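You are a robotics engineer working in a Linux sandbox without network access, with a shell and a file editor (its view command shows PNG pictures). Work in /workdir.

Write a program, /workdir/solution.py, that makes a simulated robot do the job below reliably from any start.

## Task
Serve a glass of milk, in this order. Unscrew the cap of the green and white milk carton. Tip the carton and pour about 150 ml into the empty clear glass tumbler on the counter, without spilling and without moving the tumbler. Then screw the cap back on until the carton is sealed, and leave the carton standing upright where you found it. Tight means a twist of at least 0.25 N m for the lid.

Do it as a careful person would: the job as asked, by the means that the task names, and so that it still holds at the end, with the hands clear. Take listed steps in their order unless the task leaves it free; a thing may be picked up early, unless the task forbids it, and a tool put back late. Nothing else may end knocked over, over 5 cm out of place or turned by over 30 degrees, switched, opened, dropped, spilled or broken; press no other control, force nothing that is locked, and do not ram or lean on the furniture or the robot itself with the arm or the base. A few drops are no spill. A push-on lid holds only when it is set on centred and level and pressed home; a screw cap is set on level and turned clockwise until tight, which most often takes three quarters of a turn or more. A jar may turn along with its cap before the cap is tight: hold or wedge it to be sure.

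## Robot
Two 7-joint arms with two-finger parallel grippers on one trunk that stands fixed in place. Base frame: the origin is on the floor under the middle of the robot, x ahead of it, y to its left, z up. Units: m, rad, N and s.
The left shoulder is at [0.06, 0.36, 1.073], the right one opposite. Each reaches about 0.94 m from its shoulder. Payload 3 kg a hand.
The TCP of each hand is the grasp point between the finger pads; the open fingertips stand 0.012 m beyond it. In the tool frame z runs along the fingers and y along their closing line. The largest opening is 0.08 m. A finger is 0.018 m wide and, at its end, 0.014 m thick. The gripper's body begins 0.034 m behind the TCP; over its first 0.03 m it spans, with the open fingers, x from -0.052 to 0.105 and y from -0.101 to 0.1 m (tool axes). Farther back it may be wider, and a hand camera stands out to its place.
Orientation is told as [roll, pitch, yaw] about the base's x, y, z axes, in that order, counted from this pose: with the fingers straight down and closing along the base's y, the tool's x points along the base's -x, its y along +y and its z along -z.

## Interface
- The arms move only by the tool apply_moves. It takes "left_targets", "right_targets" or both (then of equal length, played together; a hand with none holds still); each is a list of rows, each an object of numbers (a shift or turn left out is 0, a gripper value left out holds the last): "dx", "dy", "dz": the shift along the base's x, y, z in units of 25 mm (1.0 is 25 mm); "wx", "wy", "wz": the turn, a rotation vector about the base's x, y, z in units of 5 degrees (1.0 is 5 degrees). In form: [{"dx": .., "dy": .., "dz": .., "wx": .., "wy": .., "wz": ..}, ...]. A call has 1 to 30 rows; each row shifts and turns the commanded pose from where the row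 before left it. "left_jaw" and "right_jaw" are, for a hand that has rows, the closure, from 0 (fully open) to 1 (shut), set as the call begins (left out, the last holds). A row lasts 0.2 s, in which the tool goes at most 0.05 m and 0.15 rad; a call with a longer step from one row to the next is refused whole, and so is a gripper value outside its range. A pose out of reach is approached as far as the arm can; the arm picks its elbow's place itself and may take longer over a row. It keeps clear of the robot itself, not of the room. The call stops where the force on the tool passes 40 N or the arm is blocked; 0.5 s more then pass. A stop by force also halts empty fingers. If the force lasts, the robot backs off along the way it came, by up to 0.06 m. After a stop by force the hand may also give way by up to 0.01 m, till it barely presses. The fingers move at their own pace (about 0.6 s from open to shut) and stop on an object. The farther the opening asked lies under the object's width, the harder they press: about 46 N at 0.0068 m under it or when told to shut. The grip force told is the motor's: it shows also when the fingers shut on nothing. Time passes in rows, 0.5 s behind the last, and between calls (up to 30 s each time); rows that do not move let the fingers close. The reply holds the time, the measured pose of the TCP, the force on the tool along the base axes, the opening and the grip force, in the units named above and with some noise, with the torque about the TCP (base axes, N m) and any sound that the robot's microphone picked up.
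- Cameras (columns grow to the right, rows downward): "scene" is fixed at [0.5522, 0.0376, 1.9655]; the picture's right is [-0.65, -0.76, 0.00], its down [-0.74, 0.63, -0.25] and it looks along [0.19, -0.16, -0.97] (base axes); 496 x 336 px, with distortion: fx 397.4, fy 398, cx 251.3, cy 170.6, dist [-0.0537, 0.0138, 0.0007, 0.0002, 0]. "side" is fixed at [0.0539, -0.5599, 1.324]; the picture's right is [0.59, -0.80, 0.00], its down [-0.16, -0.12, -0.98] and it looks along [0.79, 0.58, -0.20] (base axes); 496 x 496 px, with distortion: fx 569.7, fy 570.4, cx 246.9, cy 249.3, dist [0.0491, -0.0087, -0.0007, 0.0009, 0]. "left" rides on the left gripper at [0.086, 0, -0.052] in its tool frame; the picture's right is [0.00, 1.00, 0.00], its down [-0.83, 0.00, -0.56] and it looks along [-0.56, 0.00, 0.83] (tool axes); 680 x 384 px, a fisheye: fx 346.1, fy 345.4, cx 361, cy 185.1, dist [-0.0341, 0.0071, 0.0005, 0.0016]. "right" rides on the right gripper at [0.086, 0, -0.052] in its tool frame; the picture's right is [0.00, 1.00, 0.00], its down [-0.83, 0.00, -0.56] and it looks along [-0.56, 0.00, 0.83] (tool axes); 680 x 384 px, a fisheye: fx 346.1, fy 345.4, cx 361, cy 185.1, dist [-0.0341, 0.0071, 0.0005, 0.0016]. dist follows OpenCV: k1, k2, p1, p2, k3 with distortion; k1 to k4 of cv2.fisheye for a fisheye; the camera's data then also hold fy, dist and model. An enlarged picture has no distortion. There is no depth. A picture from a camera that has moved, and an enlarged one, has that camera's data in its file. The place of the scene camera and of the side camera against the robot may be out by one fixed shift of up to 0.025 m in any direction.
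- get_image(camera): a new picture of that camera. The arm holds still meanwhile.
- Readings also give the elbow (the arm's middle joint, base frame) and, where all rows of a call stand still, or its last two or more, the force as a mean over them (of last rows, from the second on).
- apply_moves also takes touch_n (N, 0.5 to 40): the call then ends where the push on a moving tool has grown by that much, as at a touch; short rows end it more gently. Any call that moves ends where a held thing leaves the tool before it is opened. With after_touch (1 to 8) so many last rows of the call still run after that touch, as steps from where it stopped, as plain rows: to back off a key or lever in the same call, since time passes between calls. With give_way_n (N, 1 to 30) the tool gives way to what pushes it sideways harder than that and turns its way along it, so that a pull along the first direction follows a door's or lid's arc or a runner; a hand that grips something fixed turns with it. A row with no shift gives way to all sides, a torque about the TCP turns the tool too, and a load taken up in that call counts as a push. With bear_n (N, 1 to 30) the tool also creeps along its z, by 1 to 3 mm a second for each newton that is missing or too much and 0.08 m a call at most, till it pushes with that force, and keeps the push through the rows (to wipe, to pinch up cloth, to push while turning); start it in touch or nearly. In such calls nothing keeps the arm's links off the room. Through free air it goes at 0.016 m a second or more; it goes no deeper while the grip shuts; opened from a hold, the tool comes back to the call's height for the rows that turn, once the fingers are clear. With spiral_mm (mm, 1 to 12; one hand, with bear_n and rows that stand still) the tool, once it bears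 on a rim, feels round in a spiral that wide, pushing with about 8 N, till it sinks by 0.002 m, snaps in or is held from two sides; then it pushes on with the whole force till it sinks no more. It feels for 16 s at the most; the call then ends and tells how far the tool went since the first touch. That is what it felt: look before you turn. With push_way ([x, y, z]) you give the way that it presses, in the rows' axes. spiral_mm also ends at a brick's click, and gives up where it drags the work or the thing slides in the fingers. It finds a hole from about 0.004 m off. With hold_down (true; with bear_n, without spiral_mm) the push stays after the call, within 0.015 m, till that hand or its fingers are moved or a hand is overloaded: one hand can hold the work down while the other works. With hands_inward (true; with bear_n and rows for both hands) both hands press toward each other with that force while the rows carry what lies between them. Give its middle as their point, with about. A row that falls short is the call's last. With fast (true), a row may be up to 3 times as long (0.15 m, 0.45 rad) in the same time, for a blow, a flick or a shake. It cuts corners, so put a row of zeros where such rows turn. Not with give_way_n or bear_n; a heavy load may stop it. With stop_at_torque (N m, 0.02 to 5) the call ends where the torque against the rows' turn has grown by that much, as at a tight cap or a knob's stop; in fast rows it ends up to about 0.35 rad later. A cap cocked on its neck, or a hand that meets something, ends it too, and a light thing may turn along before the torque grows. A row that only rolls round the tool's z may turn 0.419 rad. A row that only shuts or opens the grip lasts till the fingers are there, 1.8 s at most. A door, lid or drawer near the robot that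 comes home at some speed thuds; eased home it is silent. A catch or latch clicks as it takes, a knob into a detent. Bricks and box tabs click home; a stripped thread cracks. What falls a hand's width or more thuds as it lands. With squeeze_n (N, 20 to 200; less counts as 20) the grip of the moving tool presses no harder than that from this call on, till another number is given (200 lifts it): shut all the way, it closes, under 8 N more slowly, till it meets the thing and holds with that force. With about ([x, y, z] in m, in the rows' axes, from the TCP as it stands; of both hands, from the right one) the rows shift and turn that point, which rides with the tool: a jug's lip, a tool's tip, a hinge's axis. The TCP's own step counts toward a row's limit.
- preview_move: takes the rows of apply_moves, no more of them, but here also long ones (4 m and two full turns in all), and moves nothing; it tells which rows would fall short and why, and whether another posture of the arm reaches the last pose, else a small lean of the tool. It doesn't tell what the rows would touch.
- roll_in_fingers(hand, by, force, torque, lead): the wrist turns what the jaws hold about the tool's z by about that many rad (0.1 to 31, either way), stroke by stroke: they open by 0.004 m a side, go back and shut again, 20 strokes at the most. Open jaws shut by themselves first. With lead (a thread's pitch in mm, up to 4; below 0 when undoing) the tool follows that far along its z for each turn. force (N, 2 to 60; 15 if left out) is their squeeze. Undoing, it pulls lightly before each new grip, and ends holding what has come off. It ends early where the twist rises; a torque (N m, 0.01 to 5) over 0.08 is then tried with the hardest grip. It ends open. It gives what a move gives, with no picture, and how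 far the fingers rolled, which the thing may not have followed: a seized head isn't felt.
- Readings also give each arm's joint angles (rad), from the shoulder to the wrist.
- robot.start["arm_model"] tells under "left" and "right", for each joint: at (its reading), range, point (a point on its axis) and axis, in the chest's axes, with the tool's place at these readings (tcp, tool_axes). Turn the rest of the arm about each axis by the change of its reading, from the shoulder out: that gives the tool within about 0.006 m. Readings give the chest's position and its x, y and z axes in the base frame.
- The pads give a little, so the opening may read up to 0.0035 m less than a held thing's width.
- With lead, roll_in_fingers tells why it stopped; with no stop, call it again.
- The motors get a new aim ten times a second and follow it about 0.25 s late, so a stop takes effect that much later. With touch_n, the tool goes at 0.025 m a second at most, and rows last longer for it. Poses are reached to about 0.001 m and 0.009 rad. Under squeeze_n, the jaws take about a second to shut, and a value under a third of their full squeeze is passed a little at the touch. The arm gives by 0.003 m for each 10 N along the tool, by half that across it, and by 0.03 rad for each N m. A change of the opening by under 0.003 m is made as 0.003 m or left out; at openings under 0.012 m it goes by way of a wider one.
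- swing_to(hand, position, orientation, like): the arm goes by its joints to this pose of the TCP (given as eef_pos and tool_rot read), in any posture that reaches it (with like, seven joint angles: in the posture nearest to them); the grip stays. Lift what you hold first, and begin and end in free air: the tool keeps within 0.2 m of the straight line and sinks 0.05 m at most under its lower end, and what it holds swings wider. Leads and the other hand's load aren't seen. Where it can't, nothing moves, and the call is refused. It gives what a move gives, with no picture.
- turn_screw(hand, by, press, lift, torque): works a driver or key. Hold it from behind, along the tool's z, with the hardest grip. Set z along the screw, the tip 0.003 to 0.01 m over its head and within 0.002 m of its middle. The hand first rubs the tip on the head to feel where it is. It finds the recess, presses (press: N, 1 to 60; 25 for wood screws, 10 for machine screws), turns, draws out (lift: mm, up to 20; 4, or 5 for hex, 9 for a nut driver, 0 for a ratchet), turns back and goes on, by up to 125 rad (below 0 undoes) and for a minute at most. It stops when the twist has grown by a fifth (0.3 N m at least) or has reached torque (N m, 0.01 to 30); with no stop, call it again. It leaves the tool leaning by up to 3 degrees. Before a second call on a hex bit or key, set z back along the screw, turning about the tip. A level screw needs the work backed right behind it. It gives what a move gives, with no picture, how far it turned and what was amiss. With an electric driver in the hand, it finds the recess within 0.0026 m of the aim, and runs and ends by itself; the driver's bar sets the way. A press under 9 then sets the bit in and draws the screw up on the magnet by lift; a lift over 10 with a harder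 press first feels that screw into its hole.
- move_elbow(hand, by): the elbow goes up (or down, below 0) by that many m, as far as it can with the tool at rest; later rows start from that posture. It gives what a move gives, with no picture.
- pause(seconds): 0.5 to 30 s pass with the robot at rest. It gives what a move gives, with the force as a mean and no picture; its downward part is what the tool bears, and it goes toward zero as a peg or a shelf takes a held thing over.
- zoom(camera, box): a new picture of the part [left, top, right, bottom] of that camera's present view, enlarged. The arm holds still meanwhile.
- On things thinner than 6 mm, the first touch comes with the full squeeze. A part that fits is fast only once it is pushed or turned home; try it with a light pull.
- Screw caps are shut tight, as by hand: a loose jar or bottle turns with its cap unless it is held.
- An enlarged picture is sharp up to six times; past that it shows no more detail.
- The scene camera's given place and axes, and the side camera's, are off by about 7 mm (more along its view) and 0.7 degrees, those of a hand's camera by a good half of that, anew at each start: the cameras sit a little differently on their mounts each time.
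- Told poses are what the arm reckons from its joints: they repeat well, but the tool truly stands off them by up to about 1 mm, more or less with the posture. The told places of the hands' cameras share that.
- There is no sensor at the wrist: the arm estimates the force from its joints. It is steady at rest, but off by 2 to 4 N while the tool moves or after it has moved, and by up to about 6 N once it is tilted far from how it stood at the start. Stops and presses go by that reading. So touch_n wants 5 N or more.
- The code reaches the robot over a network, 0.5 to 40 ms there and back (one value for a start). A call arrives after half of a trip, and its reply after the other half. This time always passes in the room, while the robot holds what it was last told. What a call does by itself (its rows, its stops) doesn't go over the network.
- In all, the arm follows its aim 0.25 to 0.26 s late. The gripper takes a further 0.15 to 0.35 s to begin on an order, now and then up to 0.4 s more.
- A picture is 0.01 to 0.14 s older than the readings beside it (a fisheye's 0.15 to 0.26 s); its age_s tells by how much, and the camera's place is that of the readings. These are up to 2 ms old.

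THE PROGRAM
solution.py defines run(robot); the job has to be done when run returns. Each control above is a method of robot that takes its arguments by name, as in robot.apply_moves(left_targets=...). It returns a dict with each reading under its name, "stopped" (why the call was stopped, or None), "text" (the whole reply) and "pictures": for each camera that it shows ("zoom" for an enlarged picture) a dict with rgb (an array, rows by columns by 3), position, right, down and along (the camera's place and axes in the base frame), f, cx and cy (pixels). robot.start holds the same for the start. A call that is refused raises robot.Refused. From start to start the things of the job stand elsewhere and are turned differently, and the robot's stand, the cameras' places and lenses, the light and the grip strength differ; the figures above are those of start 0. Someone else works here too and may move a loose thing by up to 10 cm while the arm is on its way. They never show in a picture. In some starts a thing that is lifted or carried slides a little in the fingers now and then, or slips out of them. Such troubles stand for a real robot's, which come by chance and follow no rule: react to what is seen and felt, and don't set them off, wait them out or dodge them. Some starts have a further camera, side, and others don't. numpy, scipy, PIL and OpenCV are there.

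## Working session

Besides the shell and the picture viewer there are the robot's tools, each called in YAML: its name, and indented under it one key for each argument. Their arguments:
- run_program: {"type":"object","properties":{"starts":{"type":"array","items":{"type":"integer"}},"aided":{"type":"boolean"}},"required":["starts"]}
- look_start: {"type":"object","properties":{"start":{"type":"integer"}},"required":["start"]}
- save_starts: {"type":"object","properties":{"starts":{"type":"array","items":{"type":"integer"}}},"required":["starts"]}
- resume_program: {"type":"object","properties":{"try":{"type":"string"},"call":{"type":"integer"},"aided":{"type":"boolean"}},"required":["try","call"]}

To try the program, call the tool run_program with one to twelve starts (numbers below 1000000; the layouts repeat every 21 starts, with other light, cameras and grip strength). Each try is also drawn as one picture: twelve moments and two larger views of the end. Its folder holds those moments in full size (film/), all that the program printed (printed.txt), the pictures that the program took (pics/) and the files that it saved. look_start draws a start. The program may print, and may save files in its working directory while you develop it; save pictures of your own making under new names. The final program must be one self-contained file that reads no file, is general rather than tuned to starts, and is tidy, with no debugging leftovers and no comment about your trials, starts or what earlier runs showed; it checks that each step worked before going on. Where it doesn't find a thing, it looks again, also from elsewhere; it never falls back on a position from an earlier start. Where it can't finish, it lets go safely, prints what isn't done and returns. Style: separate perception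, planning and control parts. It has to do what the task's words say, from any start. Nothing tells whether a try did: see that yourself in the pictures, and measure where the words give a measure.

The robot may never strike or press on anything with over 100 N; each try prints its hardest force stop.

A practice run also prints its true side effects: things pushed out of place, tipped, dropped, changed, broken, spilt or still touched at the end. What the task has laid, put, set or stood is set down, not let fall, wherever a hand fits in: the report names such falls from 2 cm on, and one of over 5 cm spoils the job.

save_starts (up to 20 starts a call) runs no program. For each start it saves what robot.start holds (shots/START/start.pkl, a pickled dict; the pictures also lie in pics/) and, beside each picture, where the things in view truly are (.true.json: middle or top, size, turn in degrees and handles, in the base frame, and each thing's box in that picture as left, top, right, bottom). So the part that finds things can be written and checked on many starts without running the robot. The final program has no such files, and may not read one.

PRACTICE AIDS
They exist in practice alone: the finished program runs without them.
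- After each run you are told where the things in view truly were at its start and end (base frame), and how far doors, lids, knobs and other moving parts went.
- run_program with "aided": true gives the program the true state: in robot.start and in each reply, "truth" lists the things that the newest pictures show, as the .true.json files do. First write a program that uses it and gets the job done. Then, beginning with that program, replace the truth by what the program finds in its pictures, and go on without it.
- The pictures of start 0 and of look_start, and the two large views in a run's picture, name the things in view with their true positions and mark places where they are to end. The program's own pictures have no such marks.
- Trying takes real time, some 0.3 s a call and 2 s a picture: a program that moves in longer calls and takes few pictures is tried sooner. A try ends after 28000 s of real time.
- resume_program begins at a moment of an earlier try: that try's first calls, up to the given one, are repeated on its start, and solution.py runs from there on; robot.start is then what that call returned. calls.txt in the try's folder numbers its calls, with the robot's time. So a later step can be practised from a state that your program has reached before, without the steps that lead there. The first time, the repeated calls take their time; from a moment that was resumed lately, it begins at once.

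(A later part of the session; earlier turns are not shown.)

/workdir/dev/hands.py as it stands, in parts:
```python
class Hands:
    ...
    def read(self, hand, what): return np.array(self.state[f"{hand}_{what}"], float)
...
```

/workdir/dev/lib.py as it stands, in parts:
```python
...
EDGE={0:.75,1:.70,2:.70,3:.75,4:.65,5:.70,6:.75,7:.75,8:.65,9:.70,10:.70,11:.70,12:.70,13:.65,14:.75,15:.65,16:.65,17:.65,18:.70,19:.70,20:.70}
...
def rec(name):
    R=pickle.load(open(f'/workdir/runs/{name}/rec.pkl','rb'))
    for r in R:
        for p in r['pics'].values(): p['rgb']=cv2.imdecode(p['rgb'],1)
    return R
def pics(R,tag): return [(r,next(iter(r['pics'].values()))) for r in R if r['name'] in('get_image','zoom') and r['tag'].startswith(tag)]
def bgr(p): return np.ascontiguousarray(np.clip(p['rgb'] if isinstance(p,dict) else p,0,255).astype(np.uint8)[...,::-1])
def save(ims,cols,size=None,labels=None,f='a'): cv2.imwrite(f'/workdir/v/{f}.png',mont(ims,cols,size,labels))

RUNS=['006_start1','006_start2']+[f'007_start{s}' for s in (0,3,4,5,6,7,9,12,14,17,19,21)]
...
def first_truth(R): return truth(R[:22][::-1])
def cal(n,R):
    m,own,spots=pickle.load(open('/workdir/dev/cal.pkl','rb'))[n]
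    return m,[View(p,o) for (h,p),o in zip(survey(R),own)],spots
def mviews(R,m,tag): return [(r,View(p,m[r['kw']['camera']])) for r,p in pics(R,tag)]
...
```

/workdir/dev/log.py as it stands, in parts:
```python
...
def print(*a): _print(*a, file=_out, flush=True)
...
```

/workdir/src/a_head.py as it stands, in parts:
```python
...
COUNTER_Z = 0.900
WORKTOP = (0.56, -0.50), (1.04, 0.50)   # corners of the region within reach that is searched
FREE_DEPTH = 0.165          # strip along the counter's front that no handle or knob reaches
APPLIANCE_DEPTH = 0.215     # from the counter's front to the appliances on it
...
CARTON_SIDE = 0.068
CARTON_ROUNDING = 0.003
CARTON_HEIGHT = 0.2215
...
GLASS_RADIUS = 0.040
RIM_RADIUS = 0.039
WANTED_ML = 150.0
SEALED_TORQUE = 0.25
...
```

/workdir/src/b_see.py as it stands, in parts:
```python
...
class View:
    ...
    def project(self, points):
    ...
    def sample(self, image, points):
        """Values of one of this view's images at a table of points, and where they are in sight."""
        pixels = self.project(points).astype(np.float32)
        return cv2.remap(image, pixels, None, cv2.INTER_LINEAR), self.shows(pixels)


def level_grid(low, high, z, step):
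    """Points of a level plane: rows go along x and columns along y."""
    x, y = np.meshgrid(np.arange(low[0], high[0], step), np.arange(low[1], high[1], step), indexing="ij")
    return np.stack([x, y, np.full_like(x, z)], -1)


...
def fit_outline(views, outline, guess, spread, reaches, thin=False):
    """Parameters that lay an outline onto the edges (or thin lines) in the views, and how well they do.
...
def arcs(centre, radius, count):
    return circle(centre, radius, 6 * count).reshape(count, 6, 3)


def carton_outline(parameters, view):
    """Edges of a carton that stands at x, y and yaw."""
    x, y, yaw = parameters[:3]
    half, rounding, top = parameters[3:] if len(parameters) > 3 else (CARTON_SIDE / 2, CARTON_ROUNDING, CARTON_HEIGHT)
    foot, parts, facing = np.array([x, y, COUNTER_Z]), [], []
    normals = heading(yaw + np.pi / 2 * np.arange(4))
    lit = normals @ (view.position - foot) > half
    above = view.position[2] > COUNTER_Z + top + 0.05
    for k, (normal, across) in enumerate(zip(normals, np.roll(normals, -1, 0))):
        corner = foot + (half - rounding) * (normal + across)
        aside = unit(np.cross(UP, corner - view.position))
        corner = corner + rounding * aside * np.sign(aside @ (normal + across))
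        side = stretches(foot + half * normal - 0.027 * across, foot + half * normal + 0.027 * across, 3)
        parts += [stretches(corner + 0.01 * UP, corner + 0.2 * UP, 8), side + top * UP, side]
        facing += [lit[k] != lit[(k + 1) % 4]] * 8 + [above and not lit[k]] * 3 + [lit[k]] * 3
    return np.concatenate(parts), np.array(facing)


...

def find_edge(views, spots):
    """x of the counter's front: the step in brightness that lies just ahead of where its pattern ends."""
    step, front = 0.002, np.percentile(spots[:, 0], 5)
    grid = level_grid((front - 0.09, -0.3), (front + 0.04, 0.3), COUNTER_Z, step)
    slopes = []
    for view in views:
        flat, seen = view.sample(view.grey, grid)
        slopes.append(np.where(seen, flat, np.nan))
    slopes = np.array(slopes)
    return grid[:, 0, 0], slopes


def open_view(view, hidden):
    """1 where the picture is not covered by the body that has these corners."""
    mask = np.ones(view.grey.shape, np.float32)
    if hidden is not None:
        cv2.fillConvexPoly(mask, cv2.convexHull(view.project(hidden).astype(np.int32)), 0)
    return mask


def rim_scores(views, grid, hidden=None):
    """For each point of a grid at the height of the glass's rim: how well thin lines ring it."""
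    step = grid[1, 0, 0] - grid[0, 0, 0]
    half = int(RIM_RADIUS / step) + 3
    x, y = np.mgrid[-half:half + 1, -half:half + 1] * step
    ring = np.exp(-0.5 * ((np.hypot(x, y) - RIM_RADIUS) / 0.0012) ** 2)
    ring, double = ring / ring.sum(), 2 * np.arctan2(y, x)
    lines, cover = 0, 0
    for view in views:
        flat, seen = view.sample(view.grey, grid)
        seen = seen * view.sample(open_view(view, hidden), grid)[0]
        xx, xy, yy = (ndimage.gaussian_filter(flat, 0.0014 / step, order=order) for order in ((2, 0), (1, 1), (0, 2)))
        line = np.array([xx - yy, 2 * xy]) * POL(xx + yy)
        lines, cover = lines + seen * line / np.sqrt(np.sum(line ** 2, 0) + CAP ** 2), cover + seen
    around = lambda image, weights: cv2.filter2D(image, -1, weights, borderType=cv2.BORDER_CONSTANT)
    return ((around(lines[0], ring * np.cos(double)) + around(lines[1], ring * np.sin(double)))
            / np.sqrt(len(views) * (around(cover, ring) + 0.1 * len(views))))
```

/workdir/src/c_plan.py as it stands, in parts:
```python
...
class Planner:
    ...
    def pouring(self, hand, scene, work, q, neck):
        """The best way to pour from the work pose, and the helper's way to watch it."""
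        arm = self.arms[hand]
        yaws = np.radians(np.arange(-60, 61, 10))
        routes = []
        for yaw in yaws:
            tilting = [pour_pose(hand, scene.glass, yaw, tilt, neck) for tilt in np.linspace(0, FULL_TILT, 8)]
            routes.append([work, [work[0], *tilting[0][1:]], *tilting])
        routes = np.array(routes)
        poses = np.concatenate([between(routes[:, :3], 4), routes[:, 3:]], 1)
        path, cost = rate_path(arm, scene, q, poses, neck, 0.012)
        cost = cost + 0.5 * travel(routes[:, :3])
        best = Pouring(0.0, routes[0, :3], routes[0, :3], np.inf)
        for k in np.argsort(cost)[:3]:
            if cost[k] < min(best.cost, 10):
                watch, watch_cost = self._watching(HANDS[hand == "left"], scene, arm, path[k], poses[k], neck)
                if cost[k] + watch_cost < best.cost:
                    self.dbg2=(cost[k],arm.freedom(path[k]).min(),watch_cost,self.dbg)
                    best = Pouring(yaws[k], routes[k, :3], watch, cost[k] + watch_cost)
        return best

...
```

```bash
cd /workdir && cat runs/007_start5/log.txt | cut -c1-260; cat dev/x1.py; cat dev/mont.py; cat dev/t12.py dev/t9.py
```

```text
start: t=0.0 F [0. 0. 0.] w 0.08 carton [0.809 0.068 1.016] -107.0 0 lid [0.809 0.068 1.131] 0 glass [ 0.779 -0.157]
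surveyed: t=35.9 F [-1.  -0.2 -0.1] w 0.08 carton [0.809 0.068 1.016] -107.0 0 lid [0.809 0.068 1.131] 0 glass [ 0.779 -0.157]
plan right 0.7007713049581995 -17.0 0.7
ready: t=39.3 F [ 2.4  0.5 -1.3] w 0.08 carton [0.809 0.068 1.016] -107.0 0 lid [0.809 0.068 1.131] 0 glass [ 0.779 -0.157]
standoff: t=41.5 F [ 0.5  0.3 -2. ] w 0.08 carton [0.809 0.068 1.016] -107.0 0 lid [0.809 0.068 1.131] 0 glass [ 0.779 -0.157]
standoff: t=43.1 F [ 0.   0.4 -1.6] w 0.08 carton [0.809 0.068 1.016] -107.0 0 lid [0.809 0.068 1.131] 0 glass [ 0.779 -0.157]
gripped: t=47.0 F [-0.1 -4.  -0.6] w 0.0666 carton [0.809 0.068 1.017] -107.0 0 lid [0.809 0.069 1.131] 0 glass [ 0.779 -0.157]
carry: t=48.4 F [  2.3  -0.3 -10.8] w 0.0666 carton [0.81  0.068 1.036] -107.0 0 lid [0.81  0.069 1.151] 0 glass [ 0.779 -0.157]
carry: t=50.2 F [ 1.3 -0.4 -9.3] w 0.0666 carton [0.789 0.018 1.037] -108.0 0 lid [0.789 0.019 1.151] 0 glass [ 0.779 -0.157]
carry: t=53.8 F [ 1.8 -1.5 -9.5] w 0.0666 carton [0.584 0.018 1.037] -107.0 0 lid [0.585 0.018 1.152] 0 glass [ 0.779 -0.157]
carry: t=55.8 F [ 1.4  1.3 -9.8] w 0.0664 carton [ 0.585 -0.062  1.034] -107.0 2 lid [ 0.589 -0.063  1.149] 2 glass [ 0.779 -0.157]
cap: t=60.4 F [ 0.8 -0.8  2.2] w 0.08 carton [ 0.585 -0.061  1.034] -107.0 2 lid [ 0.589 -0.062  1.149] 2 glass [ 0.779 -0.157]
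cap: t=61.8 F [-0.7  0.5  2.4] w 0.08 carton [ 0.585 -0.061  1.034] -107.0 2 lid [ 0.589 -0.062  1.149] 2 glass [ 0.779 -0.157]
#44 t=95.4 roll_in_fingers STOP: it has come off its thread and is still held
#44 roll_in_fingers text: fingers rolled: -5.079
#44 roll_in_fingers text: strokes: 4
['fingers rolled: -5.079', 'strokes: 4', 'stopped: it has come off its thread and is still held']
off: t=95.4 F [-1.  -0.5  0. ] w 0.0262 carton [ 0.585 -0.061  1.034] -107.0 1 lid [ 0.588 -0.062  1.158] 1 glass [ 0.779 -0.157]
lifted: t=97.4 F [-0.9 -0.6  0.3] w 0.0262 carton [ 0.585 -0.061  1.034] -107.0 1 lid [ 0.588 -0.062  1.192] 2 glass [ 0.779 -0.157]
pouring -29.999999999999996 0.5320260484810901
watch: t=114.7 F [ 1.1 -0.5  2.8] w 0.026 carton [ 0.585 -0.061  1.034] -107.0 1 lid [0.747 0.025 1.081] 35 glass [ 0.779 -0.157]
beside: t=121.1 F [  1.6  -0.3 -11.4] w 0.0664 carton [ 0.728 -0.241  1.032] -120.0 5 lid [0.747 0.025 1.081] 35 glass [ 0.779 -0.157]
tilted: t=127.4 F [-1.7  0.6 -8.2] w 0.0666 carton [ 0.717 -0.259  1.017] -120.0 50 lid [0.747 0.025 1.081] 34 glass [ 0.779 -0.157]
final 0.0
poured: t=133.7 F [  1.   -1.4 -10.7] w 0.0664 carton [ 0.727 -0.241  1.03 ] -120.0 7 lid [0.747 0.025 1.08 ] 34 glass [ 0.779 -0.157]
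back: t=152.1 F [-0.4 -1.7  1.5] w 0.026 carton [ 0.582 -0.061  1.031] -107.0 7 lid [ 0.587 -0.061  1.192] 0 glass [ 0.779 -0.157]
back: t=152.1 F [ -0.4  -2.4 -10.2] w 0.0664 carton [ 0.582 -0.061  1.031] -107.0 7 lid [ 0.587 -0.061  1.192] 0 glass [ 0.779 -0.157]
seat: t=160.4 F [-0.7 -1.1  0.4] w 0.026 carton [ 0.582 -0.061  1.031] -107.0 7 lid [ 0.588 -0.062  1.161] 0 glass [ 0.779 -0.157]
borne: t=162.2 F [-0.9 -0.8  1.6] w 0.026 carton [ 0.582 -0.061  1.031] -107.0 7 lid [ 0.588 -0.062  1.153] 0 glass [ 0.779 -0.157]
[ 0.0004  0.     -0.0039]
#81 t=198.5 roll_in_fingers STOP: the grip shut on nothing
#81 roll_in_fingers text: fingers rolled: 8.378
#81 roll_in_fingers text: strokes: 3
['fingers rolled: 8.378', 'strokes: 3', 'stopped: the grip shut on nothing']
rolled: t=198.5 F [-0.3  0.4  1.2] w 0.0 carton [ 0.582 -0.061  1.031] -107.0 7 lid [ 0.602 -0.052  1.15 ] 14 glass [ 0.779 -0.157]
#83 t=200.6 roll_in_fingers STOP: the jaws are shut, and hold nothing
#83 roll_in_fingers text: fingers rolled: 0.0
#83 roll_in_fingers text: strokes: 0
['fingers rolled: 0.0', 'strokes: 0', 'stopped: the jaws are shut, and hold nothing']
rolled: t=200.6 F [-0.4  0.5  0.9] w 0.0 carton [ 0.582 -0.061  1.031] -107.0 7 lid [ 0.602 -0.051  1.15 ] 13 glass [ 0.779 -0.157]
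#85 t=202.7 roll_in_fingers STOP: the jaws are shut, and hold nothing
#85 roll_in_fingers text: fingers rolled: 0.0
#85 roll_in_fingers text: strokes: 0
['fingers rolled: 0.0', 'strokes: 0', 'stopped: the jaws are shut, and hold nothing']
rolled: t=202.7 F [-0.4  0.5  0.8] w 0.0 carton [ 0.582 -0.061  1.031] -107.0 7 lid [ 0.602 -0.051  1.15 ] 13 glass [ 0.779 -0.157]
capped: t=207.6 F [-1.5  0.4  0.5] w 0.0798 carton [ 0.582 -0.061  1.031] -107.0 7 lid [ 0.603 -0.051  1.146] 39 glass [ 0.779 -0.157]
over: t=222.2 F [  1.8  -0.9 -10.4] w 0.0664 carton [0.807 0.069 1.032] -107.0 7 lid [0.827 0.079 1.147] 38 glass [ 0.779 -0.157]
#98 t=224.4 apply_moves STOP: stopped in row 8 (right hand): the force on the tool changed by as much as was asked; the commanded pose now lies on the row's line, as far along as the tool got
down: t=224.4 F [ 1.9 -0.1 -7.9] w 0.0664 carton [0.806 0.069 1.019] -107.0 7 lid [0.826 0.079 1.134] 38 glass [ 0.779 -0.157]
[-0.0002 -0.0001  0.0076]
end: t=231.8 F [ 1.2 -0.3 -2. ] w 0.0796 carton [0.793 0.073 1.016] -107.0 0 lid [0.802 0.091 1.132] 35 glass [ 0.779 -0.157]
def run(robot):
    H = Hands(robot); T = robot.truth
    B = "right" if abs(H.read("right", "tool_rot")[1]) < 0.5 else "left"; A = HANDS[B == "left"]
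    def say(tag, look=False):
        if look: H.look(B)
        print(f"{tag} t={H.state['clock']} B", H.read(B, "eef_pos"), round(np.degrees(H.read(B, "tool_rot")[2]),1), H.read(B, "contact_force"), H.read(B, "moment"), H.read(B,"width"), "| A", H.read(A, "contact_force"), H.read(A, "moment"), (T["lid"]["centre"], T["lid"]["yaw"], T["lid"]["tilt"], T["milk carton"]["centre"]) if look else "")
    def step(**row): return H.call("apply_moves", **{B + "_targets": [row]})
    H.call("pause", seconds=0.5); say("start", True)
    for stroke in range(4):
        for k in range(13 if stroke < 2 else 26):
            d = 2.0 if stroke < 2 else 1.0
            r = step(wz=-d, dz=-0.003 / 72 * d / 0.025); say(f"turn {stroke} {k}", k % 4 == 0)
            if "crack" in r["text"]: say("cracked", True); return
        H.jaw(B, 0.55); H.call("apply_moves", **{B + "_targets": [dict(wz=26/8)] * 8}); H.jaw(B, 1.0); say("regrip", True)
        if stroke == 2: break
import sys,cv2,numpy as np
def mont(ims,cols,size=None,labels=None):
    if size is None: size=(max(i.shape[1] for i in ims),max(i.shape[0] for i in ims))
    rows=(len(ims)+cols-1)//cols
    out=np.zeros((rows*size[1],cols*size[0],3),np.uint8)
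    for k,im in enumerate(ims):
        s=min(size[0]/im.shape[1],size[1]/im.shape[0])
        im=cv2.resize(im,(int(im.shape[1]*s),int(im.shape[0]*s)),interpolation=cv2.INTER_AREA if s<1 else cv2.INTER_CUBIC)
        r,c=divmod(k,cols)
        out[r*size[1]:r*size[1]+im.shape[0],c*size[0]:c*size[0]+im.shape[1]]=im
        if labels: cv2.putText(out,str(labels[k]),(c*size[0]+4,r*size[1]+18),0,0.55,(255,0,255),2)
    return out
if __name__=='__main__':
    out=sys.argv[1];cols=int(sys.argv[2]);w=int(sys.argv[3]);fs=sys.argv[4:]
    ims=[cv2.imread(f) for f in fs]
    h=int(w*max(i.shape[0]/i.shape[1] for i in ims))
    cv2.imwrite(out,mont(ims,cols,(w,h),[f.replace('/pics/','/').replace('.png','')[-22:] for f in fs]))
from lib import *
def rim(p,view):
    return arcs([p[0],p[1],.9+p[2]],p[3],16),np.ones(16,bool)
P=[]
for n in RUNS:
    R=rec(n); m,views,spots=cal(n,R); T=first_truth(R)['tumbler']; C=first_truth(R)['milk carton']; t=time.time()
    c=np.array(T['centre'][:2]); e=lambda p:np.round(np.r_[p[:2]-c,p[2:]]*1000,1)
    p,q=fit_outline(views,rim,[*c,.091,.039],[.005,.005,.003,.002],(.004,.003,.002),True); o=f'{n:12s} {e(p)} {q:.2f}'
    w=[v for _,v in mviews(R,m,'glass')]
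    p1,q=fit_outline(w[:2],rim,[*c,.091,.039],[.005,.005,.003,.002],(.004,.003,.002),True); o+=f' | {e(p1)} {q:.2f}'
    for ww in (w[:1],w[1:2]):
        p2,q=fit_outline(ww,rim,[*(c+.003),.091,.039],[.005,.005,1e-5,1e-5],(.004,.003,.002),True); o+=f' | {e(p2)[:2]} {q:.2f}'
    p2,q=fit_outline(w[:2],rim,[*(c+.03),.091,.039],[.005,.005,1e-5,1e-5],(.004,.003,.002),True); o+=f' | wrong {q:.2f}'
    p3,q=fit_outline(views,carton_outline,[*C['centre'][:2],np.radians(C['yaw']),.034,.003,.2215],[.005,.005,.05,.001,.002,.002],(.003,.002))
    near=[v for _,v in mviews(R,m,'ready')+mviews(R,m,'standoff')]
    p4,q=fit_outline(near,carton_outline,[*C['centre'][:2],np.radians(C['yaw']),.034,.003,.2215],[.0003,.0003,.01,.001,.002,.002],(.003,.002,.001))
    print(o,np.round(p3[3:]*1000,1),np.round(p4[3:]*1000,1)); P.append(np.r_[p[2:],p1[2:],p3[3:],p4[3:]])
print(np.median(P,0)*1000)
from lib import *
out={}
for n in RUNS:
    R=rec(n); S=survey(R); t=time.time()
    m,views,spots=calibrate(S)
    own=np.array([v.mount-m[h] for v,(h,_) in zip(views,S)])
    print(n,len(S),f'{time.time()-t:.1f}s',len(spots),np.percentile(spots[:,0],[0,2,98]),*[np.round(np.r_[m[h][:3]*1000,np.degrees(m[h][3:])],1) for h in HANDS],'own',np.round(np.abs(own).max(0)*1000,1))
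    out[n]=(m,[v.mount for v in views],spots)
pickle.dump(out,open('cal.pkl','wb'))
```

```bash
cd /workdir/dev && cat > t13.py <<'E'
from lib import *
ims=[];L=[]
for n in sys.argv[1].split(','):
  R=rec(n)
  P=pics(R,'held')
  for r,p in [P[0],P[2],P[-1]]: ims.append(bgr(p)); L.append(f"{n} {r['n']}")
save(ims,3,(560,316),L)
E
python3 t13.py 007_start5,007_start0,007_start9,007_start4
```

```text
(no output)
```

View /workdir/v/a.png

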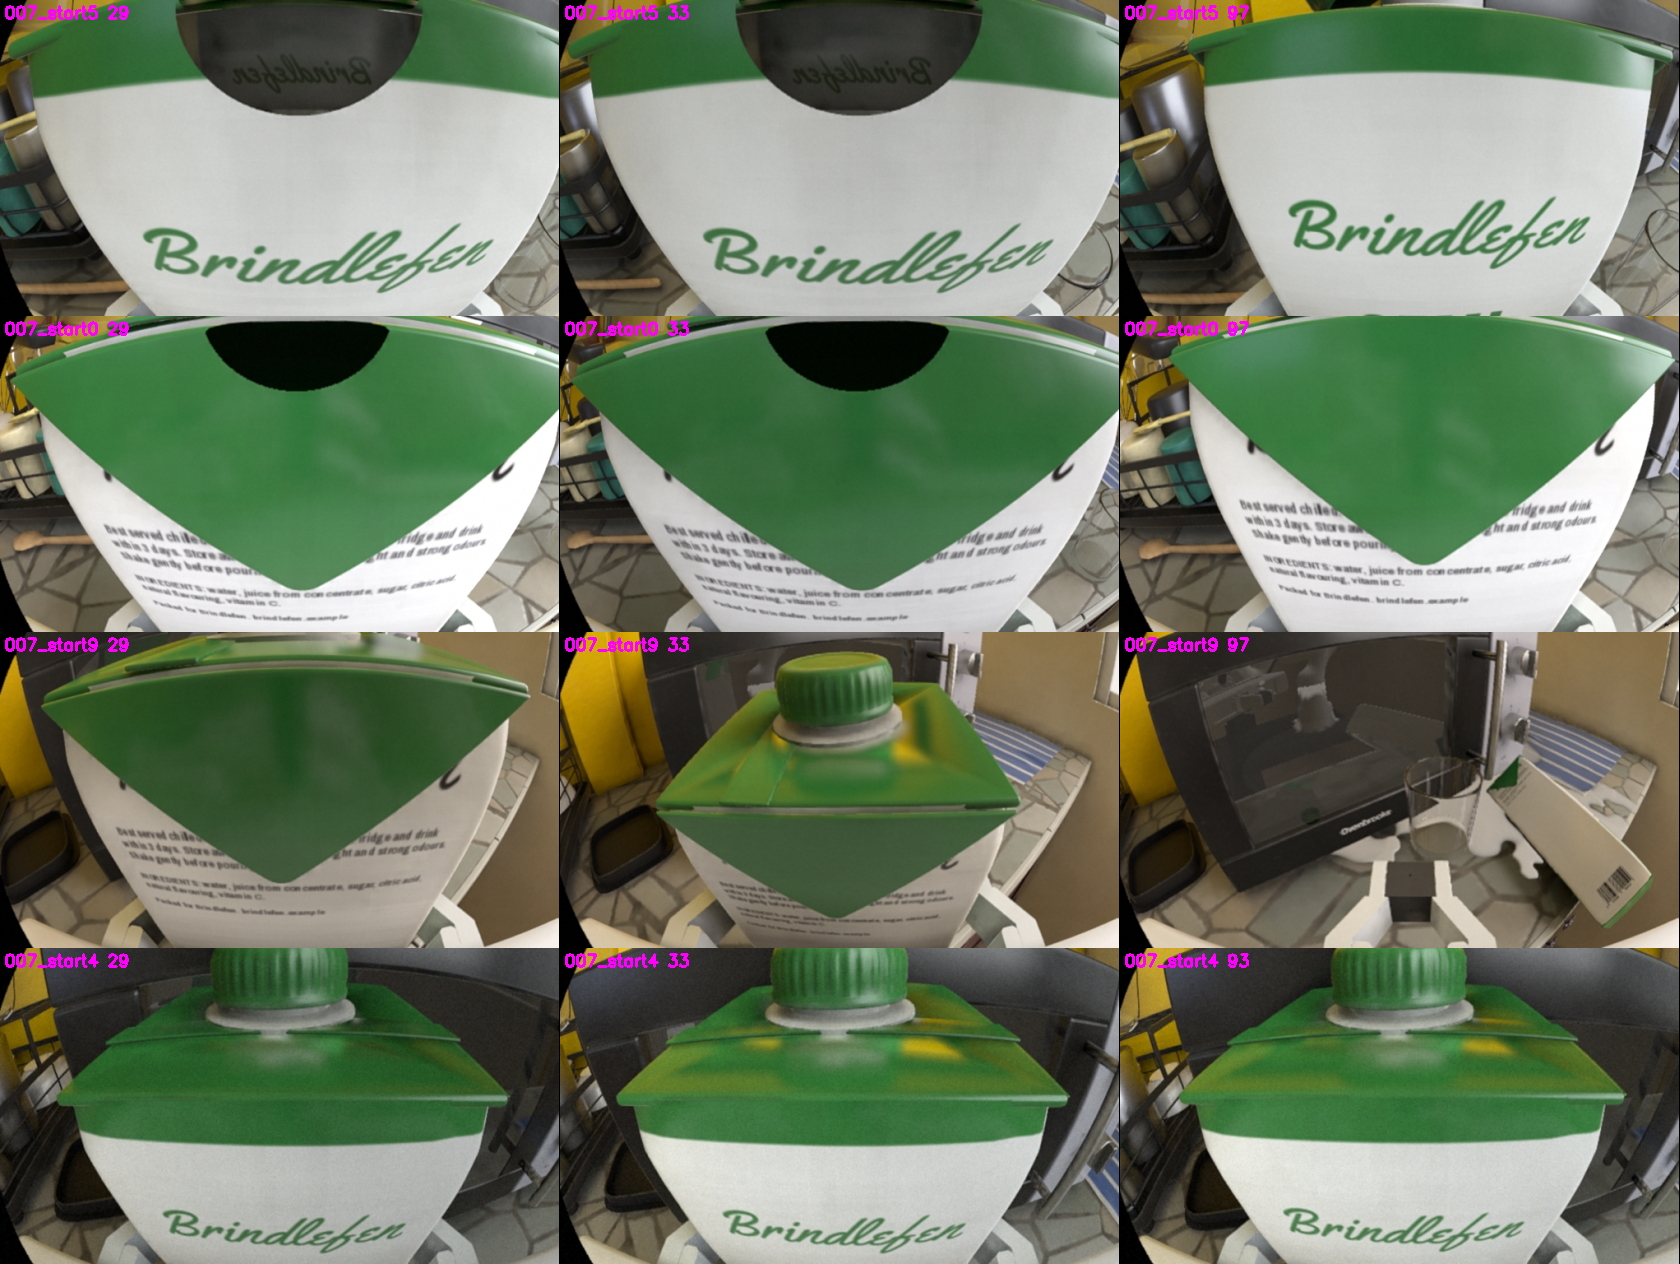

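```bash
cd /workdir/dev && cat > t14.py <<'E'
from lib import *
import warnings; warnings.simplefilter('ignore')
for n in RUNS:
    R=rec(n); m,views,spots=cal(n,R); s=int(n.split('start')[1])%21
    x,S=find_edge(views,spots)
    g=np.nanmedian(np.gradient(S,axis=1).transpose(1,0,2).reshape(len(x),-1),1)
    k=np.argsort(-np.abs(np.nan_to_num(g)))[:6]
    print(n,EDGE[s],round(np.percentile(spots[:,0],5),3),[(round(x[i]-EDGE[s],3),round(float(g[i]),3)) for i in k])
E
python3 t14.py
```

```text
006_start1 0.7 0.713 [(np.float64(-0.015), 0.138), (np.float64(-0.017), 0.093), (np.float64(0.007), -0.08), (np.float64(0.009), -0.06), (np.float64(0.005), -0.056), (np.float64(0.003), -0.033)]
006_start2 0.7 0.713 [(np.float64(-0.015), 0.08), (np.float64(0.009), -0.079), (np.float64(0.007), -0.078), (np.float64(-0.013), 0.061), (np.float64(0.005), -0.037), (np.float64(0.003), -0.028)]
007_start0 0.75 0.755 [(np.float64(0.007), -0.085), (np.float64(0.005), -0.064), (np.float64(0.009), -0.057), (np.float64(-0.023), 0.053), (np.float64(-0.021), 0.053), (np.float64(0.003), -0.038)]
007_start3 0.75 0.755 [(np.float64(-0.023), 0.151), (np.float64(0.005), -0.084), (np.float64(0.007), -0.08), (np.float64(0.003), -0.041), (np.float64(-0.003), 0.038), (np.float64(-0.021), 0.032)]
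007_start4 0.65 0.671 [(np.float64(-0.009), 0.154), (np.float64(-0.023), 0.125), (np.float64(0.007), -0.096), (np.float64(0.005), -0.06), (np.float64(0.009), -0.054), (np.float64(-0.021), 0.053)]
007_start5 0.7 0.713 [(np.float64(-0.015), 0.133), (np.float64(0.007), -0.099), (np.float64(0.009), -0.07), (np.float64(0.005), -0.049), (np.float64(-0.001), 0.034), (np.float64(0.003), -0.029)]
007_start6 0.75 0.755 [(np.float64(-0.021), 0.124), (np.float64(0.007), -0.098), (np.float64(-0.023), 0.091), (np.float64(0.005), -0.061), (np.float64(0.009), -0.052), (np.float64(-0.001), 0.035)]
007_start7 0.75 0.713 [(np.float64(-0.065), 0.19), (np.float64(-0.043), -0.09), (np.float64(-0.041), -0.075), (np.float64(-0.045), -0.042), (np.float64(-0.051), 0.034), (np.float64(-0.063), 0.033)]
007_start9 0.7 0.713 [(np.float64(-0.015), 0.138), (np.float64(0.007), -0.087), (np.float64(0.009), -0.084), (np.float64(-0.013), 0.065), (np.float64(0.005), -0.04), (np.float64(0.011), -0.031)]
007_start12 0.7 0.713 [(np.float64(-0.017), 0.089), (np.float64(-0.015), 0.082), (np.float64(0.007), -0.075), (np.float64(0.005), -0.064), (np.float64(0.009), -0.06), (np.float64(0.003), -0.038)]
007_start14 0.75 0.755 [(np.float64(-0.021), 0.085), (np.float64(0.007), -0.084), (np.float64(0.009), -0.058), (np.float64(0.005), -0.057), (np.float64(-0.023), 0.052), (np.float64(0.003), -0.029)]
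007_start17 0.65 0.671 [(np.float64(-0.009), 0.123), (np.float64(0.009), -0.085), (np.float64(0.007), -0.084), (np.float64(-0.019), 0.061), (np.float64(0.005), -0.042), (np.float64(-0.007), 0.041)]
007_start19 0.7 0.713 [(np.float64(-0.015), 0.121), (np.float64(0.009), -0.087), (np.float64(0.007), -0.081), (np.float64(0.011), -0.036), (np.float64(0.005), -0.036), (np.float64(-0.001), 0.03)]
007_start21 0.75 0.755 [(np.float64(-0.021), 0.128), (np.float64(0.007), -0.079), (np.float64(0.009), -0.069), (np.float64(0.005), -0.05), (np.float64(0.003), -0.031), (np.float64(0.011), -0.03)]
```

```bash
cd /workdir && grep -v "^#" runs/006_start1/log.txt | cut -c1-200 | sed -n 14,50p; grep -v "^#" runs/006_start2/log.txt | cut -c1-200 | sed -n 14,50p; cd dev; python3 - <<'E'
from lib import *
R=rec('006_start1')
for r in R:
    if r['tag'].startswith('pour') and r['n']>0: print(r['n'],r['name'],r['tag'],r['rep'].get('clock'),[p.get('age_s') for p in r['pics'].values()], list(r['rep'].keys())[:6] if r['name']=='get_image' else r['rep']['right_moment'])
E
```

```text
64 get_image pour 52.0 None [0.235] ['stopped', 'text', 'taken', 'truth']
65 apply_moves pour 52.0 128.4 [] [0.3, -0.08, 0.15]
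66 get_image pour 54.0 None [0.248] ['stopped', 'text', 'taken', 'truth']
67 apply_moves pour 54.0 129.6 [] [0.31, -0.02, 0.22]
68 get_image pour 56.0 None [0.25] ['stopped', 'text', 'taken', 'truth']
69 apply_moves pour 56.0 130.7 [] [0.34, 0.04, 0.22]
70 get_image pour 58.0 None [0.218] ['stopped', 'text', 'taken', 'truth']
71 apply_moves pour 58.0 131.9 [] [0.2, -0.11, 0.2]
72 get_image pour 60.0 None [0.221] ['stopped', 'text', 'taken', 'truth']
73 apply_moves pour 60.0 133.0 [] [0.23, -0.03, 0.13]
74 get_image pour 62.0 None [0.223] ['stopped', 'text', 'taken', 'truth']
75 apply_moves pour 62.0 134.1 [] [0.42, 0.01, 0.0]
76 get_image pour 64.0 None [0.235] ['stopped', 'text', 'taken', 'truth']
77 apply_moves pour 64.0 135.3 [] [0.2, -0.07, -0.09]
78 get_image pour 66.0 None [0.237] ['stopped', 'text', 'taken', 'truth']
79 apply_moves pour 66.0 136.5 [] [0.31, -0.14, 0.02]
80 get_image pour 68.0 None [0.239] ['stopped', 'text', 'taken', 'truth']
81 apply_moves pour 68.0 137.7 [] [0.34, -0.08, -0.02]
82 get_image pour 70.0 None [0.231] ['stopped', 'text', 'taken', 'truth']
83 apply_moves pour 70.0 138.8 [] [0.34, 0.01, 0.21]
84 get_image pour 72.0 None [0.233] ['stopped', 'text', 'taken', 'truth']
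85 apply_moves pour 72.0 139.9 [] [0.3, -0.08, 0.1]
86 get_image pour 73.0 None [0.245] ['stopped', 'text', 'taken', 'truth']
87 apply_moves pour 73.0 141.1 [] [0.29, -0.04, 0.03]
88 get_image pour 74.0 None [0.237] ['stopped', 'text', 'taken', 'truth']
89 apply_moves pour 74.0 142.2 [] [0.24, -0.08, 0.01]
90 get_image pour 75.0 None [0.24] ['stopped', 'text', 'taken', 'truth']
91 apply_moves pour 75.0 143.4 [] [0.21, -0.01, 0.12]
92 get_image pour 76.0 None [0.242] ['stopped', 'text', 'taken', 'truth']
93 apply_moves pour 76.0 144.5 [] [0.33, -0.15, 0.02]
94 get_image pour 77.0 None [0.244] ['stopped', 'text', 'taken', 'truth']
95 apply_moves pour 77.0 145.6 [] [0.26, 0.03, 0.08]
96 get_image pour 78.0 None [0.223] ['stopped', 'text', 'taken', 'truth']
97 apply_moves pour 78.0 146.8 [] [0.34, -0.11, 0.08]
98 get_image pour 79.0 None [0.225] ['stopped', 'text', 'taken', 'truth']
99 apply_moves pour 79.0 147.9 [] [0.34, -0.07, 0.11]
100 get_image pour 80.0 None [0.227] ['stopped', 'text', 'taken', 'truth']
101 apply_moves pour 80.0 149.1 [] [0.23, -0.21, 0.09]
102 get_image pour 81.0 None [0.229] ['stopped', 'text', 'taken', 'truth']
103 apply_moves pour 81.0 150.2 [] [0.27, -0.13, -0.04]
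104 get_image pour 82.0 None [0.231] ['stopped', 'text', 'taken', 'truth']
105 apply_moves pour 82.0 151.4 [] [0.22, -0.1, -0.03]
106 get_image pour 83.0 None [0.22] ['stopped', 'text', 'taken', 'truth']
107 apply_moves pour 83.0 152.5 [] [0.11, -0.12, -0.01]
108 get_image pour 84.0 None [0.232] ['stopped', 'text', 'taken', 'truth']
109 apply_moves pour 84.0 153.7 [] [0.19, -0.03, 0.1]
110 get_image pour 85.0 None [0.234] ['stopped', 'text', 'taken', 'truth']
111 apply_moves pour 85.0 154.8 [] [0.2, -0.06, 0.15]
112 get_image pour 86.0 None [0.236] ['stopped', 'text', 'taken', 'truth']
113 apply_moves pour 86.0 155.9 [] [0.19, -0.07, 0.16]
114 get_image pour 87.0 None [0.248] ['stopped', 'text', 'taken', 'truth']
115 apply_moves pour 87.0 157.1 [] [0.26, 0.1, 0.17]
116 get_image pour 88.0 None [0.227] ['stopped', 'text', 'taken', 'truth']
117 apply_moves pour 88.0 158.2 [] [0.22, 0.1, 0.28]
118 get_image pour 89.0 None [0.229] ['stopped', 'text', 'taken', 'truth']
119 apply_moves pour 89.0 159.4 [] [0.17, -0.07, 0.09]
120 get_image pour 90.0 None [0.241] ['stopped', 'text', 'taken', 'truth']
121 apply_moves pour 90.0 160.5 [] [0.14, -0.01, 0.06]
122 get_image pour 91.0 None [0.244] ['stopped', 'text', 'taken', 'truth']
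123 apply_moves pour 91.0 161.7 [] [0.08, -0.03, 0.13]
124 get_image pour 92.0 None [0.246] ['stopped', 'text', 'taken', 'truth']
125 apply_moves pour 92.0 162.8 [] [0.1, 0.05, 0.14]
126 get_image pour 93.0 None [0.224] ['stopped', 'text', 'taken', 'truth']
127 apply_moves pour 93.0 164.0 [] [0.08, 0.03, 0.12]
128 get_image pour 94.0 None [0.227] ['stopped', 'text', 'taken', 'truth']
129 apply_moves pour 94.0 165.1 [] [0.02, 0.03, 0.1]
130 get_image pour 95.0 None [0.229] ['stopped', 'text', 'taken', 'truth']
131 apply_moves pour 95.0 166.2 [] [-0.02, 0.07, 0.15]
132 get_image pour 96.0 None [0.231] ['stopped', 'text', 'taken', 'truth']
133 apply_moves pour 96.0 167.4 [] [0.11, 0.15, 0.04]
134 get_image pour 97.0 None [0.223] ['stopped', 'text', 'taken', 'truth']
135 apply_moves pour 97.0 168.5 [] [-0.03, -0.01, -0.01]
136 get_image pour 98.0 None [0.235] ['stopped', 'text', 'taken', 'truth']
137 apply_moves pour 98.0 169.7 [] [-0.05, 0.29, 0.07]
138 get_image pour 99.0 None [0.237] ['stopped', 'text', 'taken', 'truth']
139 apply_moves pour 99.0 170.8 [] [-0.06, 0.21, 0.06]
140 get_image pour 100.0 None [0.229] ['stopped', 'text', 'taken', 'truth']
141 apply_moves pour 100.0 171.9 [] [-0.05, 0.09, 0.0]
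142 get_image pour 101.0 None [0.242] ['stopped', 'text', 'taken', 'truth']
143 apply_moves pour 101.0 173.1 [] [-0.09, 0.07, 0.16]
144 get_image pour 102.0 None [0.244] ['stopped', 'text', 'taken', 'truth']
145 apply_moves pour 102.0 174.2 [] [-0.08, 0.07, 0.18]
146 get_image pour 103.0 None [0.222] ['stopped', 'text', 'taken', 'truth']
147 apply_moves pour 103.0 175.4 [] [-0.06, 0.16, 0.06]
148 get_image pour 104.0 None [0.225] ['stopped', 'text', 'taken', 'truth']
149 apply_moves pour 104.0 176.9 [] [0.07, 0.16, 0.09]
150 apply_moves pour 104.0 180.4 [] [0.19, 0.15, 0.12]
151 apply_moves pour 104.0 182.3 [] [-0.04, -0.09, 0.08]
152 apply_moves pour 104.0 184.4 [] [-0.02, 0.05, 0.13]
153 apply_moves pour 104.0 186.6 [] [-0.05, 0.09, 0.16]
154 get_image poured None [0.227] ['stopped', 'text', 'taken', 'truth']
155 apply_moves poured 188.9 [] [0.01, 0.06, 0.02]
156 apply_moves poured 192.2 [] [0.01, 0.04, 0.16]
157 get_image poured None [0.221] ['stopped', 'text', 'taken', 'truth']
158 apply_moves poured 194.2 [] [0.0, 0.0, 0.21]
159 apply_moves poured 198.3 [] [-0.08, 0.28, 0.36]
160 apply_moves poured 202.9 [] [-0.07, 0.09, 0.09]
161 apply_moves poured 204.2 [] [-0.02, 0.13, 0.09]grep: runs/006_start1/log.txt: No such file or directory
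grep: runs/006_start2/log.txt: No such file or directory
```

```bash
cd /workdir && python3 - <<'E'
s=open('src/b_see.py').read()
s=s[:s.index('def find_edge')]
s=s.replace('''    x, y, yaw = parameters[:3]
    half, rounding, top = parameters[3:] if len(parameters) > 3 else (CARTON_SIDE / 2, CARTON_ROUNDING, CARTON_HEIGHT)
''','''    x, y, yaw = parameters
    half, rounding, top = CARTON_SIDE / 2, CARTON_ROUNDING, CARTON_HEIGHT
''')
s+='''def find_edge(views, spots):
    """x of the counter's front: where the bright band ends that lies just ahead of its pattern."""
    front = np.percentile(spots[:, 0], 5)
    grid = level_grid((front - 0.06, -0.3), (front + 0.04, 0.3), COUNTER_Z, 0.002)
    flat, seen = map(np.hstack, zip(*(view.sample(view.grey, grid) for view in views)))
    slope = np.gradient(flat, axis=0)[:, seen.all(0)]
    return grid[np.argmin(np.median(slope, 1)), 0, 0] - EDGE_BAND


def open_view(view, hidden):
    """1 where the picture is not covered by the body that has these corners."""
    mask = np.ones(view.grey.shape, np.float32)
    if hidden is not None:
        cv2.fillConvexPoly(mask, cv2.convexHull(view.project(hidden).astype(np.int32)), 0)
    return mask


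def rim_scores(views, grid, hidden):
    """For each point of a grid at the height of the glass's rim: how well thin lines ring it."""
    step = grid[1, 0, 0] - grid[0, 0, 0]
    half = int(RIM_RADIUS / step) + 3
    x, y = np.mgrid[-half:half + 1, -half:half + 1] * step
    ring = np.exp(-0.5 * ((np.hypot(x, y) - RIM_RADIUS) / 0.0012) ** 2)
    ring, double = ring / ring.sum(), 2 * np.arctan2(y, x)
    lines, cover = 0, 0
    for view in views:
        flat, seen = view.sample(view.grey, grid)
        seen = seen * view.sample(open_view(view, hidden), grid)[0]
        xx, xy, yy = (ndimage.gaussian_filter(flat, 0.0014 / step, order=order) for order in ((2, 0), (1, 1), (0, 2)))
        line = np.array([xx - yy, 2 * xy]) * np.sign(xx + yy)
        lines, cover = lines + seen * line / np.sqrt(np.sum(line ** 2, 0) + 0.03 ** 2), cover + seen
    around = lambda image, weights: cv2.filter2D(image, -1, weights, borderType=cv2.BORDER_CONSTANT)
    return ((around(lines[0], ring * np.cos(double)) + around(lines[1], ring * np.sin(double)))
            / np.sqrt(len(views) * (around(cover, ring) + 0.1 * len(views))))


def rim_outline(parameters, view):
    return arcs([*parameters, COUNTER_Z + RIM_HEIGHT], RIM_RADIUS, 16), np.ones(16, bool)


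def find_glass(views, region=WORKTOP, hidden=None):
    """Middle of the glass's foot, and by what factor its rim outdoes the next best ring."""
    grid = level_grid(*region, COUNTER_Z + RIM_HEIGHT, 0.0015)
    scores = rim_scores(views, grid, hidden)
    best = grid.reshape(-1, 3)[scores.argmax()]
    rival = scores[np.linalg.norm(grid - best, axis=-1) > 0.025].max()
    place, _ = fit_outline(views, rim_outline, best[:2], (0.004, 0.004), (0.004, 0.003, 0.002), thin=True)
    return np.append(place, COUNTER_Z), scores.max() / max(rival, 1e-3)
'''
open('src/b_see.py','w').write(s)
a=open('src/a_head.py').read()
a=a.replace("RIM_RADIUS = 0.039\n","RIM_HEIGHT = 0.091\nRIM_RADIUS = 0.0387\n").replace("FREE_DEPTH = 0.165 ","EDGE_BAND = 0.007           # width of the bright band along the counter's front\nFREE_DEPTH = 0.165 ")
open('src/a_head.py','w').write(a)
p=open('src/c_plan.py').read()
p='\n'.join(l for l in p.split('\n') if 'self.dbg' not in l)
open('src/c_plan.py','w').write(p)
E
cd dev; cat > t14.py <<'E'
from lib import *
for n in RUNS:
    R=rec(n); m,views,spots=cal(n,R); s=int(n.split('start')[1])%21; T=first_truth(R); t=time.time()
    g,q=find_glass(views); 
    o=f"{n} {find_edge(views,spots):.3f} {T['microwave power dial']['centre'][0] if 'microwave power dial' in T else 0} glass {np.round((g[:2]-T['tumbler']['centre'][:2])*1000,1)} {q:.2f} {time.time()-t:.1f}"
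    w=[v for _,v in mviews(R,m,'glass')]
    for ww in (w[:2],w[:1],w[1:2],w[2:3]):
        g2,q=find_glass(ww,(g[:2]-.15,g[:2]+.15)); o+=f" | {np.round((g2[:2]-T['tumbler']['centre'][:2])*1000,1)} {q:.2f}"
    print(o)
E
python3 t14.py
```

```text
006_start1 0.700 0.9 glass [-0.6  0.5] 4.14 0.7 | [-0.3 -2.5] 1.92 | [-0.3 -2.1] 2.09 | [-3.3  1.2] 1.11 | [-1.2 -0.4] 1.26
006_start2 0.702 0.9 glass [-0.1  0.9] 3.65 0.5 | [-0.4 -1.4] 2.06 | [0.  0.1] 1.61 | [-0.5 -3.6] 1.72 | [-0.9 -1.8] 1.53
007_start0 0.750 0.95 glass [-0.9 -2.2] 4.17 0.5 | [-0.9 -2.9] 2.35 | [-0.2 -3.6] 1.82 | [-1.1 -2.8] 1.18 | [ 1.5 -7.1] 1.12
007_start3 0.748 0.95 glass [-2.  -0.3] 3.51 0.5 | [1.5 1.3] 2.01 | [1.1 0.5] 1.67 | [1.3 5.5] 1.70 | [0.3 3.9] 1.25
007_start4 0.650 0.85 glass [-0.4  0.2] 4.18 0.5 | [ 1.1 -1.1] 2.28 | [ 1.3 -0.5] 1.60 | [-0.1 -7. ] 1.92 | [ 1.4 -4.2] 1.72
007_start5 0.700 0.9 glass [-0.7  0.1] 4.47 0.5 | [-0.6 -2.6] 2.26 | [-0.5 -2.3] 1.75 | [-0.6 -3. ] 1.87 | [-0.9 -2.6] 1.50
007_start6 0.750 0.95 glass [-0.3  1.6] 1.43 0.5 | [ 0.2 -0.3] 1.80 | [ 0.5 -0.1] 1.50 | [-1.4 -1.7] 1.26 | [-1.8 -2.3] 1.63
007_start7 0.700 0.9 glass [-0.1 -0.2] 4.13 0.5 | [ 1.5 -3.4] 1.76 | [ 1.6 -3.3] 1.52 | [ 2.4 -9.5] 1.02 | [-4.  55.2] 1.02
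007_start9 0.700 0.9 glass [-0.6  1.1] 1.26 0.7 | [ 1.7 -3.6] 1.26 | [ 1.6 -3.2] 1.28 | [ 5.2 -7.7] 1.11 | [ 0.8 -2. ] 1.19
007_start12 0.700 0.9 glass [-1.7 -0.2] 3.32 0.7 | [-1.6  1.8] 1.61 | [-2.3  3. ] 1.47 | [-82.2   8.7] 1.00 | [-90.5 -58.8] 1.05
007_start14 0.750 0.95 glass [-0.4  0.7] 3.14 0.5 | [0.5 1.4] 1.95 | [0.3 2.1] 1.71 | [0.2 0.8] 1.43 | [-0.   1.3] 1.42
007_start17 0.650 0.85 glass [-0.8 -0.2] 1.96 0.5 | [2.1 0.3] 1.55 | [3.3 2.3] 1.47 | [-3.4 -4.2] 1.23 | [-1.4 -1.7] 1.30
007_start19 0.702 0.9 glass [0.1 0.8] 4.34 0.5 | [ 1.3 -0.1] 2.06 | [1.6 0.1] 1.71 | [ 2.2 -4.4] 1.44 | [ 18.4 -22.8] 1.12
007_start21 0.750 0.95 glass [-0.5  1.2] 4.34 0.5 | [ 1.  -3.3] 1.95 | [ 0.9 -3.4] 1.84 | [ 1.5 -3.3] 1.20 | [ 3.2 -4.9] 1.13
```

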